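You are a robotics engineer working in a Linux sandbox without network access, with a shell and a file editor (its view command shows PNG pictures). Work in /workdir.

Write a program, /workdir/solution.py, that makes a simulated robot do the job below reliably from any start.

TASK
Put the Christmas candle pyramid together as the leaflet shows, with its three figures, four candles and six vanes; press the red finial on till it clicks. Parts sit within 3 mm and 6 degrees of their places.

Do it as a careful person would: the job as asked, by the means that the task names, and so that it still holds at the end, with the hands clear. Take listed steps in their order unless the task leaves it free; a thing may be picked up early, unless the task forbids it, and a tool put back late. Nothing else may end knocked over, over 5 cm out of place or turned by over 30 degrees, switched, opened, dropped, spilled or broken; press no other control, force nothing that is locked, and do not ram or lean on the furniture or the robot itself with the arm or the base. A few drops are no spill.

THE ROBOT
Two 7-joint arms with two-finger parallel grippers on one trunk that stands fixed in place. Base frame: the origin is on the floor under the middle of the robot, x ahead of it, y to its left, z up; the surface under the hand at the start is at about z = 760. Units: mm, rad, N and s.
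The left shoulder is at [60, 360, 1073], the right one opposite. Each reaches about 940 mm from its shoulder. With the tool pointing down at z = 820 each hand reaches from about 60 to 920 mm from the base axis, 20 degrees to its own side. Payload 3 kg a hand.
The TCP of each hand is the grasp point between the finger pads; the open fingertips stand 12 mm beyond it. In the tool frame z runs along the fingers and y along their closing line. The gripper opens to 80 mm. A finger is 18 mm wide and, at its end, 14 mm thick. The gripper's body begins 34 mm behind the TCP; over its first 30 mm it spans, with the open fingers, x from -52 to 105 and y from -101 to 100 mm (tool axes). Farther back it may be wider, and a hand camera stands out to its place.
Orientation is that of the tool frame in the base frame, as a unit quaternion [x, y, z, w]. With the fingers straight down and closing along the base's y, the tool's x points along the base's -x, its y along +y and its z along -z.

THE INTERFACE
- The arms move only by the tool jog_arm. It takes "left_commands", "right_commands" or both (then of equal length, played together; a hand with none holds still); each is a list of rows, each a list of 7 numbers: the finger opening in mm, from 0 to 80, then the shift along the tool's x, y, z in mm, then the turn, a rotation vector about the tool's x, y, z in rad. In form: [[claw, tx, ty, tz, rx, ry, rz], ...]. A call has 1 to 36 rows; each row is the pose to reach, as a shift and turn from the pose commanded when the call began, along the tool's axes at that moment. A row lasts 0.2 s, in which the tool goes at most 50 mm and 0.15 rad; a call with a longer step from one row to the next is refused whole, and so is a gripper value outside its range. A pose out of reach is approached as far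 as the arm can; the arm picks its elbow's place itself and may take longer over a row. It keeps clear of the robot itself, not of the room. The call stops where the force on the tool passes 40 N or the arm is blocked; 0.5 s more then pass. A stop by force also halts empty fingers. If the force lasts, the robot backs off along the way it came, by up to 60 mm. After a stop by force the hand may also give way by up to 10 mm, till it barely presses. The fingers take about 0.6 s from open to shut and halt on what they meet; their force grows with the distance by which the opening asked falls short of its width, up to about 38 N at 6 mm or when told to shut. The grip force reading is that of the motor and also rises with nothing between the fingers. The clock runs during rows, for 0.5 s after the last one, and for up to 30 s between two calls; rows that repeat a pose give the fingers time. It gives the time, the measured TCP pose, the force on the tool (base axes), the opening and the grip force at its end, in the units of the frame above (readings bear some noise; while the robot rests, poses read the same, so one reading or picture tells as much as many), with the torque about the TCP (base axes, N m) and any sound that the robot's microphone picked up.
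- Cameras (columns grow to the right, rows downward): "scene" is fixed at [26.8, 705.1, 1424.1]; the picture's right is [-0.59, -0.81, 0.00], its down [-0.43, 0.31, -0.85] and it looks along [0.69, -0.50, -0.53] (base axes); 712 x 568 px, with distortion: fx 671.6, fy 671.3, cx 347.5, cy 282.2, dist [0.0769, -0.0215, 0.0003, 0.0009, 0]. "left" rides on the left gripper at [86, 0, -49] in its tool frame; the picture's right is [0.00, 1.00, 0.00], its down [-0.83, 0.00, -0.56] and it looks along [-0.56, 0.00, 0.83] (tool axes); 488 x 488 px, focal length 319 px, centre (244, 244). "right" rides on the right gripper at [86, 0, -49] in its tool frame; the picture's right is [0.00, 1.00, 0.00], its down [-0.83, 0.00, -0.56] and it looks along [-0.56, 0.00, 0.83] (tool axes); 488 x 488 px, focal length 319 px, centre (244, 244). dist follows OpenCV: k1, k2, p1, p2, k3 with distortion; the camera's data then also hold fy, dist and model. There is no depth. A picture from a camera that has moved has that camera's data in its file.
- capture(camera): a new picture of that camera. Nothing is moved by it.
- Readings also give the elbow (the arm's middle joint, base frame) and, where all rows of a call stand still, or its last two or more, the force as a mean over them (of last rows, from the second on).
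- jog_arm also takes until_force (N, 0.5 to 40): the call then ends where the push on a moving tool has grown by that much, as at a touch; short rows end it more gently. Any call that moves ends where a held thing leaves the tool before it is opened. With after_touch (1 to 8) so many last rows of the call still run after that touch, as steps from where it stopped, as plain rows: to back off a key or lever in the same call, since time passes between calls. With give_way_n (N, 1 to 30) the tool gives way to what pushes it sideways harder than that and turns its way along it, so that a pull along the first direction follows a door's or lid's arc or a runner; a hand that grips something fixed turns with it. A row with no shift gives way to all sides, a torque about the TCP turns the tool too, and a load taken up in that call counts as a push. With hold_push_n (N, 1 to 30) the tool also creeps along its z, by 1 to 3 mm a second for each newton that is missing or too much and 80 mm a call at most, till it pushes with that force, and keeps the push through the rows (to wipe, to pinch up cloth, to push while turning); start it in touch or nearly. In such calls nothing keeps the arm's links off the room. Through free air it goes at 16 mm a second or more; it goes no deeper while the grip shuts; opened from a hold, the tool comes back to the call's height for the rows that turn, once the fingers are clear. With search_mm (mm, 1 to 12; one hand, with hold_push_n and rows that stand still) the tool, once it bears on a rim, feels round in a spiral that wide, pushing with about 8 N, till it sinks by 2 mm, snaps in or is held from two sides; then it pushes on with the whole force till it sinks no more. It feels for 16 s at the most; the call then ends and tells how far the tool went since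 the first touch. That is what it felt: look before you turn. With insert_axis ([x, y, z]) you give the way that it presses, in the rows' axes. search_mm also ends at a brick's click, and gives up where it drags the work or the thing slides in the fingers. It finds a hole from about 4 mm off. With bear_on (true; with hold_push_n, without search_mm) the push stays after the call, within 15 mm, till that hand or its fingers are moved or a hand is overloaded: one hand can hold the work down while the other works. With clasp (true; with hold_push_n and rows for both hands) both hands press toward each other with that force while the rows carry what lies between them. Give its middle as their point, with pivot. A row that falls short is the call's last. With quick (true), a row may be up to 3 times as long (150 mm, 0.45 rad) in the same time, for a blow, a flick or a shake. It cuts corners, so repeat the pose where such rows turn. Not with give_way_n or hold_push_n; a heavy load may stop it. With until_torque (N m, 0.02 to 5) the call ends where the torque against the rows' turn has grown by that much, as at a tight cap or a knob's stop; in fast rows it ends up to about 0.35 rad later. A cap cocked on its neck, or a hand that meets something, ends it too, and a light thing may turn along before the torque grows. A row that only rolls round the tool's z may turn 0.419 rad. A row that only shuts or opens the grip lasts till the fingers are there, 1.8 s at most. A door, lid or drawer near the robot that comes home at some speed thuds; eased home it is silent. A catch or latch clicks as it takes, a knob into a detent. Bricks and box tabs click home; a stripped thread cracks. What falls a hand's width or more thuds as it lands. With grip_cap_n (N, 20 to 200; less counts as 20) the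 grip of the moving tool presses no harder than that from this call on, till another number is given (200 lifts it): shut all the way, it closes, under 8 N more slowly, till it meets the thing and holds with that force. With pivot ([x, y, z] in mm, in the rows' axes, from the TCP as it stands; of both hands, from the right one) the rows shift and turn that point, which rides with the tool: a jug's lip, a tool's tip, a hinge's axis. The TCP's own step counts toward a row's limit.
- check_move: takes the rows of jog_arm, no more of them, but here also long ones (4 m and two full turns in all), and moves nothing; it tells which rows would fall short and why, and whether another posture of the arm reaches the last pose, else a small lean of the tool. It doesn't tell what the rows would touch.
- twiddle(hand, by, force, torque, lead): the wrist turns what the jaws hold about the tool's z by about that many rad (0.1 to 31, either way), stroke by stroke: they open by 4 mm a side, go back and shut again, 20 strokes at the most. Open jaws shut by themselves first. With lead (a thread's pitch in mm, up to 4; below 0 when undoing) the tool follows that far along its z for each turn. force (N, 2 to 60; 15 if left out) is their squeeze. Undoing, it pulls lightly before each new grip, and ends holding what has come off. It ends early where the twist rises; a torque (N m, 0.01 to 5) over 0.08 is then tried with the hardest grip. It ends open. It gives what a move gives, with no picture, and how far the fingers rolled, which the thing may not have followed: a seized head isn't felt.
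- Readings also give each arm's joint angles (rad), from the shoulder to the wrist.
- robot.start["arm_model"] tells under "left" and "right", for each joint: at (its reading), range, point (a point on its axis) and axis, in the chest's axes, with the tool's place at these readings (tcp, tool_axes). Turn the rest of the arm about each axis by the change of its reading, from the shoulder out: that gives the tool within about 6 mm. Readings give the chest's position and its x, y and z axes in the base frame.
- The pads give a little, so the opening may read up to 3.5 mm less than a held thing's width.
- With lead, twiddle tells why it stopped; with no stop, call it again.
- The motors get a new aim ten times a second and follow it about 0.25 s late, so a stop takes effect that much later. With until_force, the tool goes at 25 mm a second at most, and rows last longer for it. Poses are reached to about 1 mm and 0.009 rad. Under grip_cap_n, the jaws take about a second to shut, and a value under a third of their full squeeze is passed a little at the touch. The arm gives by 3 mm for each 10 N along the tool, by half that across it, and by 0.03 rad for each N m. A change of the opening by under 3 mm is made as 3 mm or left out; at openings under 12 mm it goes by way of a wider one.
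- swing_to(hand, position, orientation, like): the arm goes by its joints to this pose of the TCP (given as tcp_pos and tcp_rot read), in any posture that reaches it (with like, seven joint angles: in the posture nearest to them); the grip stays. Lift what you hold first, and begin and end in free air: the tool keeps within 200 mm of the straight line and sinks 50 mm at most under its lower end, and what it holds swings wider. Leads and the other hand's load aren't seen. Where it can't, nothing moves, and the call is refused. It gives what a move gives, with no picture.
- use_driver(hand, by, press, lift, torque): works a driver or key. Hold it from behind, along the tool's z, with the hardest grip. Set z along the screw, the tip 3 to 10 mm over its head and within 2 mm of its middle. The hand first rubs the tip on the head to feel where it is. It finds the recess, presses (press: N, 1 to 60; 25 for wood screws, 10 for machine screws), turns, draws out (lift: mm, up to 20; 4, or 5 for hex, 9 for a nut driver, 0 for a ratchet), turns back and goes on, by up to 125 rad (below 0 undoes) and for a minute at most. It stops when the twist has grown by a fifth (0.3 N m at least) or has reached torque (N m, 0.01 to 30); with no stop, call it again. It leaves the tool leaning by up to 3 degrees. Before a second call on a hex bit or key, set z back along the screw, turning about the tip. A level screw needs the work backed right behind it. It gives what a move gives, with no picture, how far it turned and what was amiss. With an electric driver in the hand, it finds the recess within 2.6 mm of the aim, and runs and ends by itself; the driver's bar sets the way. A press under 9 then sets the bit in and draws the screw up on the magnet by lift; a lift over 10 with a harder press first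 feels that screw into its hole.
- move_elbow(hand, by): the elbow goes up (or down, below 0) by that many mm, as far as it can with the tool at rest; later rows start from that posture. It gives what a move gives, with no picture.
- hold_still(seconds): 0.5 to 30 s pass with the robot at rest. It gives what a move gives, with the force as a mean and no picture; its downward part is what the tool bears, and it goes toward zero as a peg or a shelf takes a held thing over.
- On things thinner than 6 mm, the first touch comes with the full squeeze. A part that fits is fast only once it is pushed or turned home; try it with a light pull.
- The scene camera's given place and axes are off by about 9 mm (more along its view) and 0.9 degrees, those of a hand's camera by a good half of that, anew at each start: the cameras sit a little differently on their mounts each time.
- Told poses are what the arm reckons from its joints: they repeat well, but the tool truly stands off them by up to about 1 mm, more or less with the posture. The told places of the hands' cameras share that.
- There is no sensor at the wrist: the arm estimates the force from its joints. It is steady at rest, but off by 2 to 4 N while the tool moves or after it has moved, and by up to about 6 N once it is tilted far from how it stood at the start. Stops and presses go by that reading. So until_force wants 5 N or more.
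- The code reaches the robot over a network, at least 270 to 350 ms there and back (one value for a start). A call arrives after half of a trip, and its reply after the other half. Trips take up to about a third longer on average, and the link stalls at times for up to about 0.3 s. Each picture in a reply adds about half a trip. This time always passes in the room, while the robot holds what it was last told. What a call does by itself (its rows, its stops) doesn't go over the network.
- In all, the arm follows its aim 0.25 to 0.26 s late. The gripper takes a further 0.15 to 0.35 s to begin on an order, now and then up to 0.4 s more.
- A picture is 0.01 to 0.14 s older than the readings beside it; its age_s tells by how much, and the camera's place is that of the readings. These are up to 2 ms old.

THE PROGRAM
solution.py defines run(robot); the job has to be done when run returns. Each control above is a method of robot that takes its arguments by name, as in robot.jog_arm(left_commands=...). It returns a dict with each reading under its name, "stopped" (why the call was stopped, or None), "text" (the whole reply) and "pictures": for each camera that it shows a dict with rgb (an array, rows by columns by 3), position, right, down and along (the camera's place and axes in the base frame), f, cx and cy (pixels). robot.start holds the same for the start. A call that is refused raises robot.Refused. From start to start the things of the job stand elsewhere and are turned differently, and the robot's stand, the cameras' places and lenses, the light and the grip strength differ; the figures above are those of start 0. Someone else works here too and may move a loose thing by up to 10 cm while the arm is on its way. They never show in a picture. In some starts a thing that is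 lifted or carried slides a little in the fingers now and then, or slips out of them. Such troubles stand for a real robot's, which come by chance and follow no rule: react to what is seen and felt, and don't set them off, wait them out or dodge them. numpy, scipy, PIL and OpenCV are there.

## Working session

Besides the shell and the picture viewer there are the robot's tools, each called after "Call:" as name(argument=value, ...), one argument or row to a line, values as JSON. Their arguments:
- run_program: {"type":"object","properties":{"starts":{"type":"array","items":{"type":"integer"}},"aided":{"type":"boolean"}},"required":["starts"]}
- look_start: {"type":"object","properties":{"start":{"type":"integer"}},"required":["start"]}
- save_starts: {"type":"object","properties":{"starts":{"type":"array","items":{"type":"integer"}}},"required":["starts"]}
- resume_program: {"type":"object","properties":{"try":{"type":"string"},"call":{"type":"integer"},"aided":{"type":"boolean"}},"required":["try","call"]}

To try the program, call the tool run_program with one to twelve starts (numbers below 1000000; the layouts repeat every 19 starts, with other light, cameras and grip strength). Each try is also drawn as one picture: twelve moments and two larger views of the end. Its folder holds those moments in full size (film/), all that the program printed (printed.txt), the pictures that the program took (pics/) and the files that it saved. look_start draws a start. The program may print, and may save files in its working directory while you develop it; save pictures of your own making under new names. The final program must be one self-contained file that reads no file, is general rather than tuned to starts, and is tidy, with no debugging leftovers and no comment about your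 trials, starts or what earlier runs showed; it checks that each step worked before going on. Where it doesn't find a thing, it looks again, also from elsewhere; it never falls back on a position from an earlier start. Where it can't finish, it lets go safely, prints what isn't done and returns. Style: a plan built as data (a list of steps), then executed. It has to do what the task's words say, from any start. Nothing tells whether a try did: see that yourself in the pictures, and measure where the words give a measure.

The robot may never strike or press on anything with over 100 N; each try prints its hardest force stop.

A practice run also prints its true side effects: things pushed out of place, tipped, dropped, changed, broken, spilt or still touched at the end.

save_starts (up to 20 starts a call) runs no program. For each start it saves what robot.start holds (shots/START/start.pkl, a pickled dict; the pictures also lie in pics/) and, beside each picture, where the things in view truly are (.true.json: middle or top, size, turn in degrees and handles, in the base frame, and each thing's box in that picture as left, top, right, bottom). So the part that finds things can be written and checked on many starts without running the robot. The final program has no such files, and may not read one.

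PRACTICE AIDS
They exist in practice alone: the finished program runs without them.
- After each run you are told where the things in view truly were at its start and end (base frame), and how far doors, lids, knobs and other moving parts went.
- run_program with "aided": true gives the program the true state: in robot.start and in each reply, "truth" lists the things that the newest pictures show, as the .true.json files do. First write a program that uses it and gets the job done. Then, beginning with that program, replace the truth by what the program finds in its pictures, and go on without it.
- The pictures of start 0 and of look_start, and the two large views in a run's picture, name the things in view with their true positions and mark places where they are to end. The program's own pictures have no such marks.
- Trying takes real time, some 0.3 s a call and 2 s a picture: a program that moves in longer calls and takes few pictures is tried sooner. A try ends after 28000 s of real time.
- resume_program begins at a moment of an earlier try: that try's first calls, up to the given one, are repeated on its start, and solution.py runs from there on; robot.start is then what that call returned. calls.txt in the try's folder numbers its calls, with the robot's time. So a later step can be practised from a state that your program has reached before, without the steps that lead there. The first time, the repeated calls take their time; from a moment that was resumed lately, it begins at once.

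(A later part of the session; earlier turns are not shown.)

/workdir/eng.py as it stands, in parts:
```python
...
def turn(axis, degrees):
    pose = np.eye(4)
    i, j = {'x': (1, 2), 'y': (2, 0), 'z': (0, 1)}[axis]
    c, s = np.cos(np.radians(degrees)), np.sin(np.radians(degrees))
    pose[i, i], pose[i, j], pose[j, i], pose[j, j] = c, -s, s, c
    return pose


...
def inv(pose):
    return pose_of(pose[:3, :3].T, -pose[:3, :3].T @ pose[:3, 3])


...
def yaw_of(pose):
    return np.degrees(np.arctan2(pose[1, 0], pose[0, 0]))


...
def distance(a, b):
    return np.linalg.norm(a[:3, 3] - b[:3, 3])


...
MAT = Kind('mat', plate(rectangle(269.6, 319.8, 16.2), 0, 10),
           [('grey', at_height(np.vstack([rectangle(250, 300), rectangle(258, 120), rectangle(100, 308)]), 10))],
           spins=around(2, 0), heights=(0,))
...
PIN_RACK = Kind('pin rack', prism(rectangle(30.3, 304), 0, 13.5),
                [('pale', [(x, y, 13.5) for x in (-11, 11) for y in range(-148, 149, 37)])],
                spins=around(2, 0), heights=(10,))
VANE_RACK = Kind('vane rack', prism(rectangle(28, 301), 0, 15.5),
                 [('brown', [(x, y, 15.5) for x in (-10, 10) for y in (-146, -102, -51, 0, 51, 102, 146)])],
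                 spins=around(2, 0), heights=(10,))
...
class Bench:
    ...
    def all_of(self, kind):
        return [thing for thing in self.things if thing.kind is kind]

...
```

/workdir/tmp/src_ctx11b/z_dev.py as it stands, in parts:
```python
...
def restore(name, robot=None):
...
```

View /workdir/tmp/a.png

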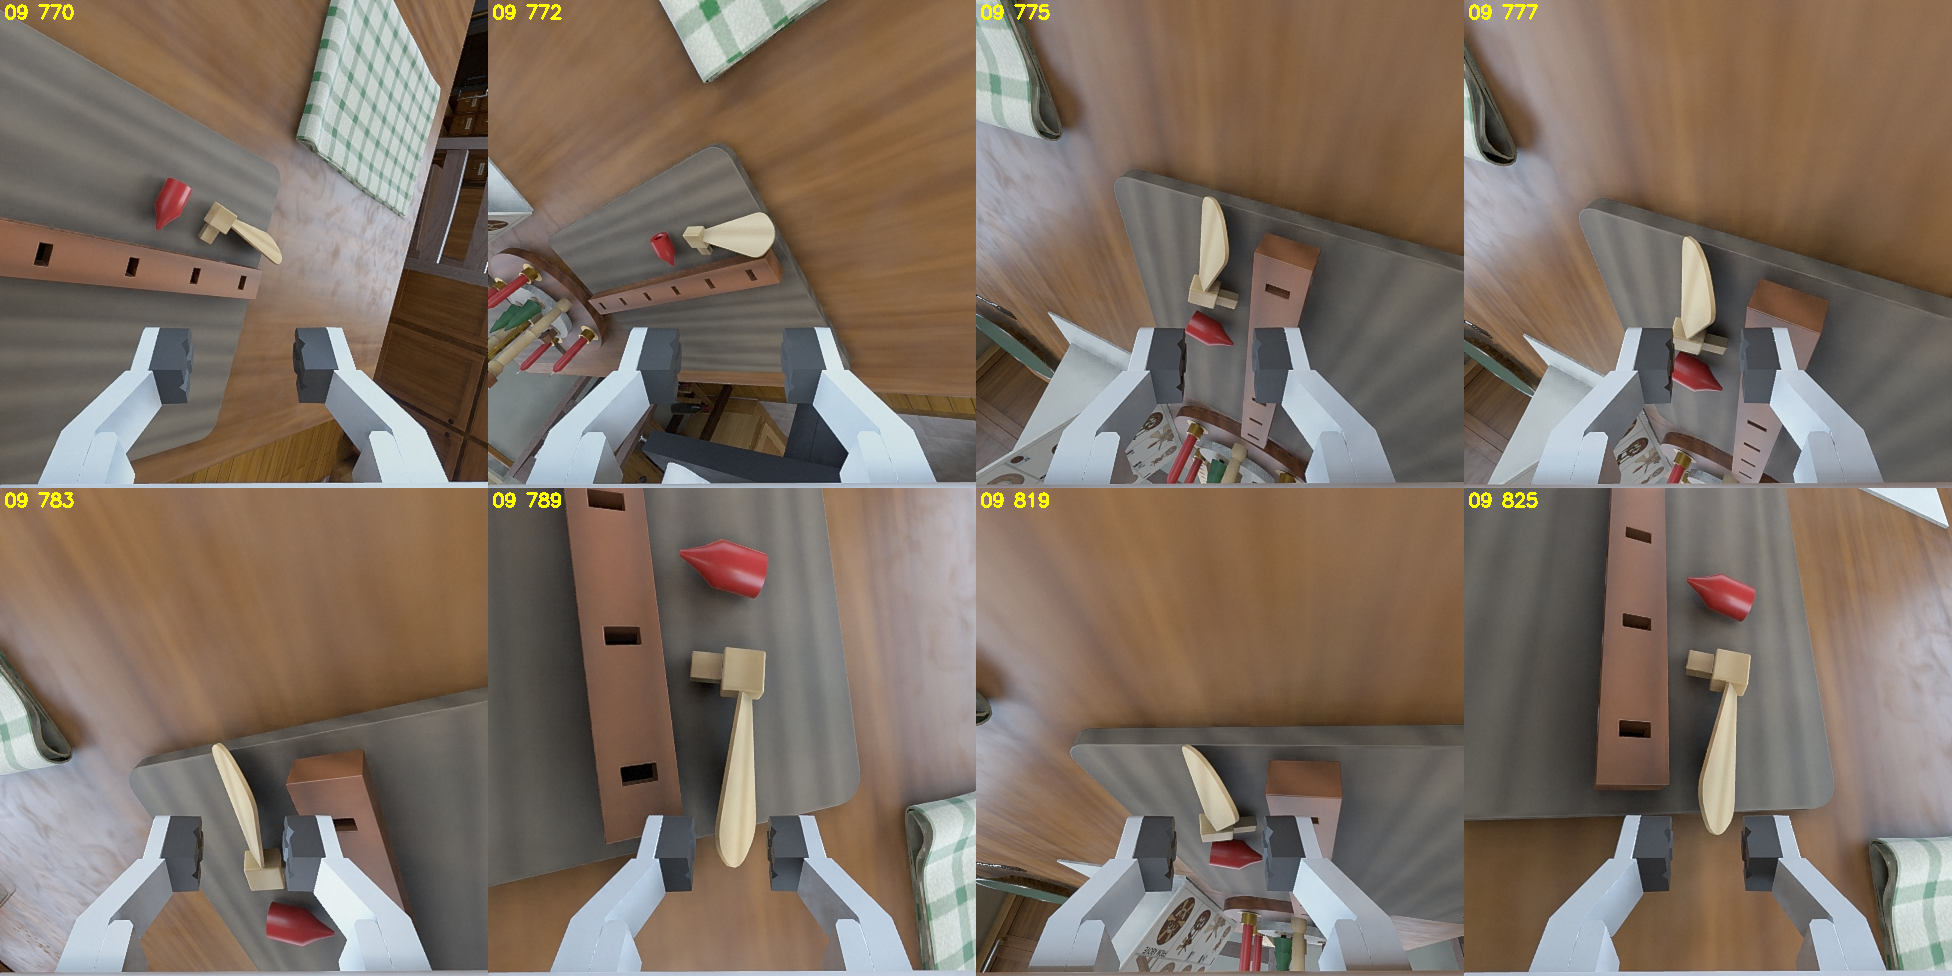

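```bash
cd /workdir; cat src/g_survey.py; grep -n "seek\|track" runs/037_start109/log.txt | sed -n 1,40p | cut -c1-200; grep -n "seek" runs/037_start102/log.txt | sed -n 1,30p | cut -c1-220
```

```text
# ---------------------------------------------------------------- calibrating the cameras and surveying the table

NEAR, FAR = 535, 1030
LEFT_KIT = [(TURNTABLE, 1), (CANDLE, 4), (PILLAR, 2), (SPINDLE, 1), (SPRUCE, 2), (BEAR, 1)]
LEFT_SPOTS = [(620, 100, 0), (650, 260, 0), (650, 420, 0), (760, 460, 0), (850, 400, 90), (850, 380, 90), (850, 250, 40)]
RIGHT_SPOTS = [(620, -100, 0), (650, -260, 0), (650, -420, 0), (760, -470, 0), (880, -400, 0), (880, -230, 0),
               (760, -300, 0), (760, -200, 0)]
WHOLE_HALF = [(x, y, TABLE) for x, y in ((630, -60), (630, -280), (630, -500), (850, -500), (850, -300), (850, -120))]
RIGHT_KIT = [(HUB, 1), (BEAM, 1), (VANE, 6), (FINIAL, 1)]


def own_pads(pictures):
    return [(picture, PAD, chain) for picture in pictures for shape, chain in picture.hands
            if shape is FINGER and chain[0] is picture.chain[0]]


def calibrate_on_pads(arm, pictures):
    """Finds the camera's place on the hand, and its colour cast, from the open fingers in its pictures."""
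    offsets = np.mgrid[-15:15.1:0.8, -15:15.1:0.8, -27:27.1:1.5].reshape(3, -1).T.astype(np.float32)
    arm.mount.pose, scores = CAMERA, 0
    for picture, shape, chain in own_pads(pictures):
        points, _, normals = visible_edges(picture, shape, chain, 60)
        slopes = np.dstack(np.gradient(np.log(cv2.GaussianBlur(picture.rgb.mean(2), (0, 0), 1.0) + 30))[::-1])
        seen = apply(inv(picture.pose) @ chained(chain), points).astype(np.float32)
        found = [picture.sample(picture.pixels(seen - part[:, None]), slopes) for part in np.array_split(offsets, 4)]
        scores = scores + np.minimum(np.abs((np.vstack(found) * normals).sum(-1)), 0.1).mean(1)
    arm.mount.pose = CAMERA @ shift(*offsets[scores.argmax()])
    shanks = [apply(pose, (x, 7, z)) for pose in finger_poses(arm.width) for x in (-5, -2, 2, 5) for z in (-10, -12)]
    colours = np.vstack([picture.sample(picture.project(apply(chained(picture.chain[:-1]), shanks))[None])[0]
                         for picture in pictures])
    arm.cast[:2] = np.median(log_colours(colours), axis=0)[:2] - (-0.065, 0.075)


def calibrate_on_base(arm, base, pictures, slack):
    """Refines the camera's place and axes so that all its views of the base agree; gives the share that matches."""
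    for count in range(1, len(pictures) + 1):
        arm.mount.trust((1.5, 0.7))
        arm.bias.trust((1.5, 0.01))
        base.play.trust(slack)
        for picture in pictures:
            picture.chain[0].trust((0.4, 0.03))
        shares, _ = fit([(picture, base.shape, base.chain) for picture in pictures[:count]] + own_pads(pictures[:2]),
                        (10, 8, 6, 4, 3, 2, 1.5))
    for guess in [arm.mount, arm.bias, base.play] + [picture.chain[0] for picture in pictures]:
        guess.trust(None)
    spots = apply(base.pose, ring_of(24, 35, 0, 18) + ring_of(24, 60, 0, 18))
    wood = np.median([log_colours(picture.sample(picture.project(spots)[None])) for picture in pictures], axis=(0, 1, 2))
    arm.cast += (wood - (0.415, -0.22, 4.38) - arm.cast) * (0.5, 0.5, 0.8)
    return shares[:len(pictures)].min()


def square_round(middle, half):
    return np.add(middle, at_height(rectangle(2 * half, 2 * half), 0))


def take_in(bench, pictures, things):
    """Adds things to the bench, and to what the pictures show."""
    bench.things += things
    for picture in pictures:
        picture.covers = picture.covers + [(thing.shape, thing.chain) for thing in things]


def find_base(bench):
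    """Finds the base and calibrates both cameras on it; gives the pictures that this took."""
    left, right = bench.arms
    pictures = []
    for arm in (right, left):
        first = bench.look(arm)
        bench.park(arm)
        calibrate_on_pads(arm, [first, bench.look(arm)])
    for y in (50, 300, -150):
        pictures += bench.look_round(left, square_round((780, y, TABLE), 100), 450, 1)
        for base in candidates(BASE, pictures, [], (NEAR, -600), (FAR, 600))[:1]:
            if base.score > 0.3:
                views = bench.look_round(left, square_round(base.middle, 80), 280, 4)
                if calibrate_on_base(left, base, views, (10, 10, 0.05, 0.01, 0.01, 5)) > 0.4:
                    bench.park(left)
                    more = bench.look_round(right, square_round(base.middle, 80), 280, 4)
                    if calibrate_on_base(right, base, more, (0.5, 0.5, 0.05, 0.01, 0.01, 0.1)) < 0.4:
                        raise Trouble('the right camera could not be calibrated')
                    base.put(None, base.pose, slack=(0.2, 0.2, 0.02, 0.01, 0.01, 0.05))
                    take_in(bench, pictures + views + more, [base])
                    return pictures + views + more
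    raise Trouble('the base was not found')


def look_closer(bench, point, half=40, span=200, count=2, but=()):
    """Pictures of a place, by the arm that is nearer to it if that one can get there."""
    arms = sorted(bench.arms, key=lambda arm: (bool(arm.held), np.linalg.norm(point - SHOULDER * mirror(arm.side)[:3])))
    for arm in arms:
        with contextlib.suppress(Trouble):
            return bench.look_round(arm, square_round(point, half), span, count, but)
    return []


def sweep(bench, pictures, arm, spots):
    """Looks at each of the spots, from where it has not been seen yet."""
    for spot in spots:
        with contextlib.suppress(Trouble):
            earlier = [picture.pose for picture in pictures if picture.shows(spot, 450)]
            bench.watch(arm, square_round(spot, 80), 300, earlier[-4:], elevation=55 - (spot[2] - TABLE) / 4)
            pictures.append(bench.look(arm))
    bench.park(arm)


def seek(bench, pictures, kind, count, low, high, fallen=False):
    """Adds so many things of a kind between two corners to the bench.

    It looks closer at what is doubtful, and all over the table again for what is missing."""
    found, inspected, sweeps = [], [np.zeros(3)], 0
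    while len(found) < count:
        things = candidates(kind, pictures, bench.things, low, high, count - len(found), fallen)
        bar = max([SURE] + [thing.score + 0.05 for thing in things[count - len(found):]])
        fresh = [thing for thing in things if np.linalg.norm(inspected - thing.middle, axis=1).min() > 30]
        sure = [thing for thing in things[:count - len(found)] if thing.score > (bar if thing in fresh else LIKELY)]
        doubtful = [thing for thing in fresh if thing.score > DOUBTFUL][:2]
        take_in(bench, pictures, sure)
        found += sure
        if sure:
            continue
        if doubtful and len(inspected) < 5 * (sweeps + 1):
            for thing in doubtful:
                pictures += look_closer(bench, thing.middle, thing.shape.radius, max(200, 2 * thing.shape.radius))
                inspected.append(thing.middle)
        elif sweeps < 2:
            low, high, sweeps = np.minimum(low, (NEAR, -650)), np.maximum(high, (FAR, 750)), sweeps + 1
            for arm in bench.arms:
                sweep(bench, pictures, arm, np.array(WHOLE_HALF) * mirror(arm.side)[:3])
        else:
            raise Trouble(f'a {kind.name} was not found')
    return found


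def seek_tray(bench, pictures, rack, offset, low, high):
    """Adds a mat to the bench, and the rack that stands on it so far from its middle."""
    (mat,) = seek(bench, pictures, MAT, 1, low, high)
    pose, share = max((settle(rack, mat.pose @ spin @ shift(offset, 0, 10), pictures) for spin in MAT.spins),
                      key=lambda found: found[1])
    if share > 0.2:
        take_in(bench, pictures, [Thing(rack, pose)])
    else:
        seek(bench, pictures, rack, 1, low, high)


def take_stock(bench, pictures):
    y = bench.all_of(BASE)[0].middle[1]
    seek(bench, pictures, LEAFLET, 1, (850, y - 300), (1200, y + 300))
    for tray, kit, corners in (((VANE_RACK, 22), RIGHT_KIT, ((NEAR, y - 600), (FAR, y + 150))),
                               ((PIN_RACK, 98), LEFT_KIT, ((NEAR, y - 100), (FAR, y + 600)))):
        seek_tray(bench, pictures, *tray, *corners)
        for kind, count in kit:
            seek(bench, pictures, kind, count, *corners)


def survey(bench):
    """Finds all the parts and what holds them."""
    pictures = find_base(bench)
    for arm, spots in zip(bench.arms[::-1], (RIGHT_SPOTS, LEFT_SPOTS)):
        sweep(bench, pictures, arm, np.add(spots, (0, bench.all_of(BASE)[0].middle[1], TABLE)))
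    take_stock(bench, pictures)
    bench.fixed.remove(UNSEEN)
    colour_maps.cache_clear()
42:  69   130s seek leaflet [('1.09', [975, 172, 892], 0)]
60:  98   195s seek mat [('0.99', [750, 424, 765], 0)]
61:  98   195s seek vane rack [('0.85', [756, -145, 778], 0)]
64: 102   211s seek hub [('0.68', [663, -63, 783], 0)]
65: 102   211s seek beam [('0.73', [603, -312, 776], 0)]
66: 102   211s seek vane [('1.08', [819, -159, 783], 90), ('1.06', [693, -381, 771], 75), ('1.05', [793, -57, 787], 2), ('1.00', [902, -257, 771], 73), ('0.91', [603, -165, 777], 62), ('0.73', [790, -
67: 102   211s seek finial [('0.81', [801, -228, 780], 89)]
88: 134   333s seek mat [('0.97', [735, -185, 765], 0)]
89: 134   333s seek pin rack [('0.81', [849, 423, 777], 0)]
90: 134   333s seek turntable [('0.91', [700, 349, 785], 0)]
91: 134   333s seek candle [('1.03', [848, 423, 812], 1), ('0.97', [848, 379, 812], 1), ('0.96', [848, 335, 812], 0), ('0.95', [848, 291, 812], 0)]
92: 134   333s seek pillar [('0.93', [849, 467, 849], 1), ('0.92', [849, 555, 849], 0)]
93: 134   333s seek spindle [('1.09', [849, 512, 874], 0)]
94: 134   333s seek spruce [('0.99', [802, 496, 803], 0), ('0.93', [566, 323, 793], 1)]
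95: 134   333s seek bear [('0.84', [690, 454, 786], 2)]
100: 137   369s   track turntable  0.95 n2 [700.23 349.39 769.93] yaw -90.1 tilt 0.0
102: 139   372s   track turntable  0.88 n2 [700.04 349.28 770.07] yaw -90.0 tilt 0.2
106: 143   379s   track turntable  0.9 n2 in hand [ 0.34  0.08  0.33 -0.04 -0.17  0.24]
114: 151   394s   track turntable  0.89 n2 in hand [ 0.31 -0.01  0.32 -0.04 -0.12  0.26] on host [ -0.64   0.38  60.8   -0.04  -0.11 119.68]
116: 154   398s   track turntable  0.92 n2 in hand [ 0.32 -0.01  0.31 -0.02 -0.14  0.25] on host [ -0.62   0.03  25.5   -0.11   0.01 120.14]
118: 157   402s   track turntable  0.92 n2 in hand [ 0.32 -0.01  0.31 -0.02 -0.15  0.26] on host [  0.32   0.17  25.65  -0.14   0.02 120.14]
120: 160   406s   track turntable  0.92 n2 in hand [ 0.32 -0.02  0.31 -0.04 -0.16  0.26] on host [  0.42   0.24  22.1   -0.03   0.   119.65]
122: 163   411s   track turntable  0.93 n2 [770.55 119.56 782.08] yaw 29.5 tilt 0.0 on host [  0.48   0.24  22.06   0.01  -0.03 119.64]
128: 167   419s   track spindle  0.82 n2 [847.86 512.81 769.8 ] yaw -92.0 tilt 0.0
130: 169   422s   track spindle  0.83 n2 [847.71 512.86 769.86] yaw -93.0 tilt 0.1
134: 173   430s   track spindle  0.81 n2 in hand [-0.89  0.05  0.06 -0.13  0.28 -0.  ]
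139: 178   440s   track spindle  0.77 n2 in hand [-0.61 -0.02 -0.03 -0.05  0.13  0.02] on host [ 1.23 -0.15 79.06 -0.19 -0.36 59.84]
141: 181   444s   track spindle  0.77 n2 in hand [ 0.53  0.01  0.15  0.01 -0.15  0.1 ] on host [ 1.38  0.01 55.63 -0.17 -0.58 59.73]
143: 184   448s   track spindle  0.79 n2 in hand [ 0.81 -0.    0.    0.04 -0.23  0.26] on host [-0.71 -0.62 55.58  0.1   0.23 60.09]
145: 187   452s   track spindle  0.8 n2 in hand [ 0.93  0.   -0.06  0.08 -0.28  0.4 ] on host [-1.04 -0.25 55.16  0.11  0.18 59.94]
147: 190   455s   track spindle  0.78 n2 in hand [ 0.98 -0.   -0.08  0.11 -0.3   0.6 ] on host [-0.51  0.25 55.34  0.11  0.19 59.75]
149: 193   462s   track spindle  0.79 n2 in hand [ 0.76 -0.01  0.08  0.28 -0.21  0.88] on host [-0.23  0.2   5.71 -0.01  0.16 59.42]
151: 196   467s   track spindle  0.78 n2 [770.47 120.32 765.67] yaw -90.4 tilt 0.0 on host [-0.29  0.16  5.65  0.04  0.01 -0.26]
156: 199   475s   track spruce  0.69 n3 [565.98 322.67 761.87] yaw -93.0 tilt 1.1
158: 201   478s   track spruce  0.77 n2 [565.64 322.85 761.25] yaw -93.1 tilt 0.2
162: 205   486s   track spruce  0.83 n2 in hand [-0.88 -0.06  0.58 -0.19  0.23 -0.19]
171: 214   502s   track spruce  0.82 n2 in hand [-0.67  0.01  0.42 -0.24  0.09  0.05] on host [ 43.6   36.3  116.74  -0.09  -0.67  62.14]
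173: 217   509s   track spruce  0.82 n2 in hand [-0.49 -0.01  0.3  -0.29  0.    0.21] on host [34.68 20.4  14.79  0.19 -0.16 62.46]
175: 220   513s   track spruce  0.84 n2 in hand [-0.51 -0.01  0.33 -0.34  0.01  0.34] on host [34.83 20.19 13.82 -0.27  0.11 62.31]
177: 223   518s   track spruce  0.82 n2 in hand [-0.55 -0.03  0.35 -0.4  -0.02  0.55] on host [35.02 20.14  5.22 -0.47 -1.62 62.13]
40:  71   145s seek leaflet [('1.10', [980, 129, 892], 0)]
41:  71   145s seek mat [('0.82', [749, -186, 765], 0)]
76: 129   296s seek hub [('0.86', [592, -72, 779], 9)]
77: 129   296s seek beam [('1.04', [644, -240, 776], 0)]
78: 129   296s seek vane [('1.03', [809, -211, 787], 2), ('1.02', [828, -374, 771], 74), ('1.01', [809, -58, 787], 3), ('1.00', [706, -152, 780], 75), ('0.97', [726, -349, 777], 74), ('0.91', [809, -160, 787], 3)]
79: 129   296s seek finial [('1.03', [825, -281, 780], 89)]
80: 129   296s seek mat [('1.10', [750, 425, 765], 0)]
81: 129   296s seek turntable [('1.26', [700, 350, 785], 0)]
82: 129   296s seek candle [('1.05', [848, 293, 812], 0), ('1.04', [848, 381, 812], 0), ('1.03', [848, 425, 812], 0), ('1.01', [848, 337, 812], 1)]
83: 129   296s seek pillar [('1.01', [848, 557, 849], 0), ('0.96', [848, 469, 849], 0)]
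84: 129   296s seek spindle [('1.14', [848, 513, 874], 0)]
85: 129   296s seek spruce [('1.02', [806, 419, 803], 0), ('1.02', [744, 532, 803], 0)]
86: 129   296s seek bear [('0.96', [566, 276, 776], 0)]
574: 638  1412s seek vane [('1.01', [678, -64, 783], 90)]
657: 722  1658s seek vane [('1.06', [734, -357, 775], 77)]
720: 776  1826s seek vane [('1.04', [717, -152, 781], 74)]
841: 889  2084s seek finial [('1.09', [836, -281, 779], 90)]
```

```bash
cd /workdir; cat src/d_find.py | sed -n 100,215p; cat > tmp/racks.py <<'EOF'
from devlib import *
import glob
for d in sorted(glob.glob('runs/03[457]_start*/ck00.pkl')):
    b=restore(d)[0]; out=[]
    for k in (PIN_RACK,VANE_RACK):
        for r in b.all_of(k):
            m=min(b.all_of(MAT),key=lambda m:distance(m.pose,r.pose)); rel=inv(m.pose)@r.pose
            if rel[0,3]<0: rel=turn('z',180)@rel
            out.append('%s %s yaw %5.1f'%(k.name,np.round(rel[:3,3],1),(yaw_of(rel)+90)%180-90))
    print(d[5:18],len(b.all_of(MAT)),out)
EOF
./py tmp/racks.py
```

```text
def template(kind, which):
    """A kind's marks for one of its tumbles, and last the points round it that should differ in colour."""
    rest, (colours, inner) = kind.tumbles[which], kind.marks[-1]
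    if kind.border:
        return kind.marks + [(colours, np.array(kind.border, float))]
    inner, skin = apply(rest, inner), cKDTree(apply(rest, kind.shape.skin(max(2, kind.shape._prepare().radius / 40)))[:, :2])
    outer = []
    for point, way in itertools.product(inner, circle(1, 4)):
        steps = point[:2] + np.arange(2, 24)[:, None] * way
        outside = steps[skin.query(steps)[0] > 4.5]
        outer += [np.r_[step, point[2]] for step in outside[:1]]
    outer = np.array(outer or [inner.mean(0) + (2 * kind.shape.radius, 0, 0)])
    return kind.marks + [(colours, apply(inv(rest), outer[::len(outer) // 24 + 1]))]


def apart(kind, a, b):
    """How far two poses of a kind are from being the same, in mm at its corners."""
    corners = kind.shape._prepare().corners[::len(kind.shape.corners) // 12 + 1]
    moved = np.einsum('sij,pj->spi', (b @ np.array(kind.likenesses))[:, :3], np.c_[corners, np.ones(len(corners))])
    return np.linalg.norm(moved - apply(a, corners), axis=2).max(1).min()


def proposals(kind, evidence, fallen, most):
    """The poses at which the colours suit the kind best, at most so many for each of its rests.

    What has fallen may lean in any way, and lie on other things."""
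    found, rests = [], kind.tumbles if fallen else kind.rests
    for which, height in itertools.product(range(len(rests)), ANY_HEIGHT if fallen else kind.heights):
        groups, rest = template(kind, which), shift(0, 0, TABLE + height) @ rests[which]
        anchor = apply(rest, groups[0][1][0])
        rest = shift(*-anchor[:2]) @ rest
        layer = evidence.layer(groups[0][0], round((anchor[2] - TABLE) / 3))
        usual = which < len(kind.rests)
        stride = 1 + int(np.sqrt((layer > 0.25).sum() / (8000 if usual else 1500)))
        spots = evidence.low + CELL * stride * np.argwhere(layer[::stride, ::stride] > 0.25)[:, ::-1]
        if not len(spots):
            continue
        repeats = sum(spin[2, 2] > 0 for spin in kind.likenesses) if rest[2, 2] > 0.99 else 1
        step = min(15.0, (180 if usual else 500) / kind.shape.radius + 1)
        for yaw in np.arange(0, 360 / repeats - 1e-6, step):
            scores = evidence.score(groups, turn('z', yaw) @ rest, spots)
            for _ in range(8 if usual else 3):
                best = scores.argmax()
                if scores[best] < 0.25:
                    break
                found.append((scores[best], which, shift(*spots[best]) @ turn('z', yaw) @ rest))
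                scores[np.linalg.norm(spots - spots[best], axis=1) < 14] = 0
    chosen = []
    for _, which, pose in sorted(found, key=lambda item: -item[0]):
        middle, usual = apply(pose, kind.shape.middle), which < len(kind.rests)
        alike = [(spot, other) for rest, spot, other in chosen if rest == which]
        rivals = [other for spot, other in alike if np.linalg.norm(spot - middle) < 30]
        if (len(rivals) < (8 if kind is TURNTABLE else 4) and len(alike) < most and (usual or len(chosen) < 250)
                and all(apart(kind, pose, other) > 8 for other in rivals)):
            chosen.append((which, middle, pose))
    return [(which, pose) for which, _, pose in chosen]


def match(shape, chain, pictures, reaches=(6, 5, 4, 3, 2, 1.5), most=120):
    """Fits the free guesses of a shape's chain to the pictures that show it best; gives the share that matches."""
    counts = [len(visible_edges(picture, shape, chain, 1000)[0]) for picture in pictures]
    best = [pictures[k] for k in np.argsort(counts)[::-1][:5] if counts[k] > 8]
    shares, counts = fit([(picture, shape, chain) for picture in best], reaches, most)
    return (shares @ counts) / (counts.sum() + 10)


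def grounded(kind, pose):
    """Takes out the error in height of a thing that rests on the table or a mat; what isn't a part lies level too."""
    if not kind.grips:
        return shift(*pose[:2, 3], TABLE + kind.heights[0]) @ turn('z', yaw_of(pose)) @ kind.rests[0]
    lowest = apply(pose, kind.shape.corners)[:, 2].min() - TABLE
    error = min((lowest - height for height in kind.heights if height != 5), key=abs)
    return shift(0, 0, -error) @ pose if abs(error) < 3.5 else pose


def settle(kind, pose, pictures, level=True):
    """Fits a thing first as resting about as it is given, then as free to lean; gives its pose and the share that matches."""
    middle = shift(*apply(pose, kind.shape.middle))
    chain = [Guess(middle, (8, 8, 2, 3, 3, 12) if level else (6, 12)), Guess(inv(middle) @ pose)]
    share = match(kind.shape, chain, pictures, (7, 6, 5, 4))
    if share > 0.08:
        chain[0].trust((4, 8) if kind.grips else (4, 4, 1, 0.3, 0.3, 3))
        share = match(kind.shape, chain, pictures, (4, 3, 2, 1.5))
    return grounded(kind, chained(chain)), share


def overlap(a, b):
    return np.linalg.norm(a.middle - b.middle) < min(30, a.shape.radius)


def oddity(thing, known):
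    """How much speaks against a thing: that it is sunk into known ones, floats, or is only a picture on the leaflet."""
    points = apply(thing.pose, thing.shape.skin(max(3, thing.shape.radius / 10)))
    gaps = np.array([other.shape.gap(apply(inv(other.pose), points), 6) for other in known] + [points[:, 2] - TABLE + 0.5])
    printed = thing.kind.grips and any(other.kind is LEAFLET and gap.min() < 1 for other, gap in zip(known, gaps))
    return 1.5 * max(0.0, (gaps < -1.5).any(0).mean() - 0.2) + 0.35 * bool(printed or gaps.min() > 5)


def candidates(kind, pictures, known, low, high, count=1, fallen=False):
    """The likeliest new things of a kind between two corners (x, y), best first, each with its score."""
    margin = 2 * kind.shape.radius
    evidence = Evidence(pictures, [thing for thing in known if not (fallen and thing.kind is BASE)],
                        np.subtract(low, margin), np.add(high, margin))
    found = []
    for which, pose in proposals(kind, evidence, fallen, 6 + 2 * count):
        pose, share = settle(kind, pose, pictures, which < len(kind.rests))
        thing = Thing(kind, min((pose @ spin for spin in kind.likenesses), key=lambda pose: angle_between(pose, FACING)))
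        thing.score = (share + 0.5 * evidence.score(template(kind, which), pose, np.zeros((1, 2)))[0]
                       - oddity(thing, known) - 0.05 * (which >= len(kind.rests)))
        if (thing.middle[:2] > low).all() and (thing.middle[:2] < high).all():
            found.append(thing)
    chosen = []
    for thing in sorted(found, key=lambda thing: -thing.score):
        if not any(overlap(thing, other) for other in chosen + [other for other in known if other.kind is kind]):
            chosen.append(thing)
    return chosen
034_start81/c 2 ['pin rack [98.2 -1.2 10. ] yaw   0.1', 'vane rack [22.2 -0.1 10. ] yaw   0.0']
034_start82/c 2 ['pin rack [97.8 -1.9 10. ] yaw   0.1', 'vane rack [21.8 -0.3 10. ] yaw  -0.0']
034_start83/c 2 ['pin rack [98.4 -1.5 10. ] yaw   0.1', 'vane rack [22.8  0.1 10. ] yaw   0.0']
034_start84/c 2 ['pin rack [98.6  1.9 10. ] yaw  -0.2', 'vane rack [22.1  2.5 10. ] yaw  -0.0']
034_start85/c 2 ['pin rack [97.9  1.9 10. ] yaw   0.0', 'vane rack [22.   0.1 10. ] yaw   0.0']
034_start86/c 2 ['pin rack [98.5 -2.2 10. ] yaw   0.2', 'vane rack [22.2  1.2 10. ] yaw   0.0']
034_start87/c 2 ['pin rack [99.3 -2.1 10. ] yaw   0.3', 'vane rack [22.6 -0.4 10. ] yaw   0.1']
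034_start89/c 2 ['pin rack [98.2 -1.6 10. ] yaw  -0.2', 'vane rack [22.2 -0.7 10. ] yaw  -0.0']
034_start91/c 2 ['pin rack [98.1 -1.9 10. ] yaw   0.0', 'vane rack [22.3  0.2 10. ] yaw  -0.0']
034_start94/c 2 ['pin rack [98.3 -2.  10. ] yaw   0.0', 'vane rack [22.1  0.2 10. ] yaw  -0.0']
034_start95/c 2 ['pin rack [98.2 -1.8 10. ] yaw  -0.0', 'vane rack [22.1  0.4 10. ] yaw   0.2']
034_start97/c 2 ['pin rack [98.  -1.9 10. ] yaw  -0.0', 'vane rack [21.7 -0.7 10. ] yaw  -0.0']
035_start101/ 2 ['pin rack [98.1 -1.6 10. ] yaw  -0.1', 'vane rack [22.5 -0.1 10. ] yaw   0.0']
035_start105/ 2 ['pin rack [98.5 -1.6 10. ] yaw  -0.1', 'vane rack [21.7  0.5 10. ] yaw   0.0']
035_start106/ 2 ['pin rack [98.  2. 10.] yaw   0.1', 'vane rack [22.7 -0.2 10. ] yaw   0.1']
035_start114/ 2 ['pin rack [98.2 -2.  10. ] yaw  -0.2', 'vane rack [21.8 -0.5 10. ] yaw   0.0']
035_start116/ 2 ['pin rack [97.8  1.8 10. ] yaw  -0.0', 'vane rack [22.3 -0.3 10. ] yaw   0.2']
035_start88/c 2 ['pin rack [99.1 -2.5 10. ] yaw   0.3', 'vane rack [22.4  0.8 10. ] yaw  -0.1']
035_start90/c 2 ['pin rack [98.4  2.5 10. ] yaw  -0.2', 'vane rack [22.2  0.4 10. ] yaw  -0.1']
035_start92/c 2 ['pin rack [98.4 -2.  10. ] yaw   0.2', 'vane rack [22.6  0.1 10. ] yaw  -0.1']
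035_start93/c 2 ['pin rack [98.9  2.  10. ] yaw   0.1', 'vane rack [22.1 -0.4 10. ] yaw  -0.0']
035_start96/c 2 ['pin rack [98.3  2.2 10. ] yaw   0.0', 'vane rack [22.6 -0.4 10. ] yaw   0.1']
035_start98/c 2 ['pin rack [98.1 -1.7 10. ] yaw  -0.0', 'vane rack [22.4 -0.8 10. ] yaw   0.0']
035_start99/c 2 ['pin rack [98.   1.7 10. ] yaw  -0.0', 'vane rack [21.5  0.7 10. ] yaw   0.2']
037_start100/ 2 ['pin rack [97.9 -2.2 10. ] yaw  -0.0', 'vane rack [22.1 -0.4 10. ] yaw   0.0']
037_start102/ 2 ['pin rack [98.  2. 10.] yaw  -0.0', 'vane rack [22.2  0.5 10. ] yaw   0.0']
037_start103/ 2 ['pin rack [98.6  2.3 10. ] yaw  -0.0', 'vane rack [21.2 -0.3 10. ] yaw   0.1']
037_start104/ 2 ['pin rack [98.6 -3.3 10. ] yaw  -0.4', 'vane rack [22.1 -0.6 10. ] yaw   0.1']
037_start108/ 2 ['pin rack [98.9 -0.5 10. ] yaw   0.1', 'vane rack [22.4 -0.  10. ] yaw   0.1']
037_start109/ 2 ['pin rack [99.  -1.2 10. ] yaw   0.1', 'vane rack [21.7 40.3 10. ] yaw  -0.0']
037_start110/ 2 ['pin rack [98.  -1.8 10. ] yaw  -0.1', 'vane rack [22.4  0.6 10. ] yaw  -0.1']
037_start112/ 2 ['pin rack [98.  -2.1 10. ] yaw  -0.0', 'vane rack [22.1 -0.2 10. ] yaw   0.0']
037_start113/ 2 ['pin rack [97.6 -1.8 10. ] yaw   0.1', 'vane rack [22.4 -0.2 10. ] yaw   0.1']
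```

```bash
cd /workdir; cat lp.py; sed -n 1,99p src/d_find.py
```

```text
"""rebuild Pictures of a run from its files"""
from devlib import *
import sys; sys.path.insert(0,'tmp')
from pc import pics
import re
def widths(run):
    w={'l':[(0,80.)],'r':[(0,80.)]}
    for l in open(f'runs/{run}/log.txt'):
        m=re.match(r'\s*(\d+)\s+\d+s\s+([lr]) (swing|jog).* w ([\d.]+)',l)
        if m: w[m[2]].append((int(m[1]),float(m[4])))
    return w
def load(run,bench,c0,c1):
    P=pics(run); W=widths(run); out=[]
    for c in sorted(P):
        if c0<=c<=c1:
            f=P[c]; d=json.load(open(f[:-3]+'json')); d['rgb']=cv2.imread(f)[...,::-1]
            arm=bench.arms['right' in f]
            cam=pose_of(Rotation.from_matrix(np.c_[d['right'],d['down'],d['along']]).as_matrix(),d['position'])
            told=cam@inv(CAMERA@shift(0,0,np.mean(arm.offsets[:8])))
            ch=[Guess(told),arm.bias]
            p=Picture(d,ch+[arm.mount],cast=arm.cast); p.call=c
            w=[x for k,x in W[arm.side[0]] if k<=c][-1]
            p.hands=[(FINGER,ch+[Guess(q)]) for q in finger_poses(w)]+[(PALM,ch)]
            p.covers=[(t.shape,t.chain) for t in bench.things]
            out.append(p)
    return out
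# ---------------------------------------------------------------- finding things

SHADES = [  # the colour; log(red / green), log(blue / green) and log(green); their spreads
    ('table', (0.38, -0.42, 4.35), (0.04, 0.08, 0.25)), ('table', (0.31, -0.27, 4.55), (0.04, 0.07, 0.2)),
    ('table', (0.22, -0.13, 4.8), (0.05, 0.07, 0.2)),
    ('grey', (0.07, -0.06, 4.45), (0.045, 0.045, 0.35)), ('white', (-0.04, 0.04, 5.2), (0.04, 0.04, 0.3)),
    ('brown', (0.48, -0.34, 3.95), (0.06, 0.08, 0.3)), ('brown', (0.41, -0.24, 4.35), (0.05, 0.05, 0.22)),
    ('brown', (0.33, -0.14, 4.47), (0.05, 0.05, 0.2)),
    ('pale', (0.21, -0.35, 4.5), (0.045, 0.06, 0.3)), ('pale', (0.16, -0.27, 5.0), (0.04, 0.05, 0.22)),
    ('pale', (0.12, -0.19, 5.27), (0.04, 0.05, 0.16)),
    ('brass', (0.30, -1.0, 4.3), (0.10, 0.28, 0.45)), ('dark', (0.50, -0.35, 2.5), (0.30, 0.30, 0.5)),
    ('red', (1.15, -0.05, 3.65), (0.32, 0.12, 0.5)), ('green', (-0.60, -0.40, 4.45), (0.18, 0.12, 0.5))]
CELL = 2.0
FACING = turn('z', -90)
SURE, LIKELY, DOUBTFUL = 0.7, 0.55, 0.35
ANY_HEIGHT = (0, 10, 18, 25, 33)


def log_colours(rgb):
    logs = np.log(rgb + 4)
    return np.stack([logs[..., 0] - logs[..., 1], logs[..., 2] - logs[..., 1], logs[..., 1]], -1)


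@functools.lru_cache(maxsize=48)
def colour_maps(picture):
    """For each colour, how likely each pixel has it (0 to 255). Dark is what is darker than all round it."""
    features = log_colours(picture.rgb) - np.float32(picture.cast)
    odds = np.stack([-0.5 * (((features - np.float32(mean)) / np.float32(spread)) ** 2).sum(-1)
                     - np.float32(np.log(np.prod(spread))) for _, mean, spread in SHADES])
    odds = np.exp(odds - odds.max(0))
    odds *= 255 / odds.sum(0)
    names = np.array([name for name, _, _ in SHADES])
    maps = {name: odds[names == name].sum(0) for name in set(names)}
    sunk = cv2.morphologyEx(np.log(picture.rgb[..., 0] + 8), cv2.MORPH_BLACKHAT, np.ones((27, 27), np.uint8))
    maps['dark'] = np.clip((sunk - 0.25) / 0.4, 0, 1) * 255
    return {name: layer.astype(np.uint8) for name, layer in maps.items()}


def outline_mask(picture, things):
    """Where the things, each a shape and its chain, show in the picture."""
    mask = np.zeros(picture.rgb.shape[:2], np.uint8)
    for shape, chain in things:
        view = inv(picture.pose) @ chained(chain)
        for solid in shape.solids:
            seen = apply(view, solid)
            if seen[:, 2].max() > 20:
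                pixels = np.clip(picture.pixels(np.c_[seen[:, :2], np.maximum(seen[:, 2], 5)]), -2e4, 2e4)
                cv2.fillConvexPoly(mask, cv2.convexHull(np.round(pixels).astype(np.int32)), 1)
    return cv2.dilate(mask, np.ones((3, 3), np.uint8))


class Evidence:
    """What several pictures say of the colour at points in space, leaving out what known things account for."""

    def __init__(self, pictures, known, low, high):
        self.known, self.low, self.maps, self.layers = known, np.array(low, float), {}, {}
        self.size = np.ceil((np.array(high) - low) / CELL).astype(int)
        spots = np.dstack(np.meshgrid(*[self.low[k] + CELL * np.arange(self.size[k]) for k in (0, 1)], TABLE + 10))
        weights = {}
        for picture in pictures:
            seen = apply(inv(picture.pose), spots)
            weights[picture] = np.float32((seen[..., 2] > 30) * np.minimum(1, 330 / np.linalg.norm(seen, axis=-1)) ** 4)
            weights[picture][~picture.inside(picture.pixels(seen), -150)] = 0
        self.weights = {picture: weight for picture, weight in weights.items() if (weight > 0.3).mean() > 0.02}

    def told(self, picture, colours):
        """The picture's odds for the colours, and where it has a say."""
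        if (picture, colours) not in self.maps:
            alike = [(thing.shape, thing.chain) for thing in self.known if thing.kind.colours & set(colours.split())]
            clear = 1 - outline_mask(picture, picture.hands + alike)
            self.maps[picture, colours] = np.dstack([sum(map(colour_maps(picture).get, colours.split())) * clear, 255 * clear])
        return self.maps[picture, colours]

    def layer(self, colours, level):
        """The evidence for the colours over a level plane."""
        if (colours, level) not in self.layers:
            total = np.zeros((*self.size[::-1], 2), np.float32)
            for picture, weight in self.weights.items():
                plane = inv(picture.pose)[:3] @ [[CELL, 0, self.low[0]], [0, CELL, self.low[1]],
                                                 [0, 0, TABLE + 3.0 * level], [0, 0, 1]]
                lens = np.array([[picture.focal, 0, picture.centre[0]], [0, picture.focal, picture.centre[1]], [0, 0, 1]])
                total += weight[..., None] * cv2.warpPerspective(self.told(picture, colours), lens @ plane, tuple(self.size),
                                                                 flags=cv2.INTER_LINEAR | cv2.WARP_INVERSE_MAP)
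            self.layers[colours, level] = (total[..., 0] + 5) / (total[..., 1] + 25)
        return self.layers[colours, level]

    def at(self, colours, spots, offset):
        """The evidence at a point's offset from each of the spots, which are (x, y)."""
        cells = np.clip(np.round((spots + offset[:2] - self.low) / CELL).astype(int), 0, self.size - 1)
        return self.layer(colours, round((offset[2] - TABLE) / 3))[cells[:, 1], cells[:, 0]]

    def score(self, groups, pose, spots):
        """How well the groups of points agree with the pictures, with the pose moved to each of the spots."""
        means = [np.mean([self.at(colours, spots, point) for point in apply(pose, points)], axis=0)
                 for colours, points in groups]
        return np.mean(means[:-1], axis=0) - 0.7 * means[-1]


@functools.lru_cache(maxsize=None)
```

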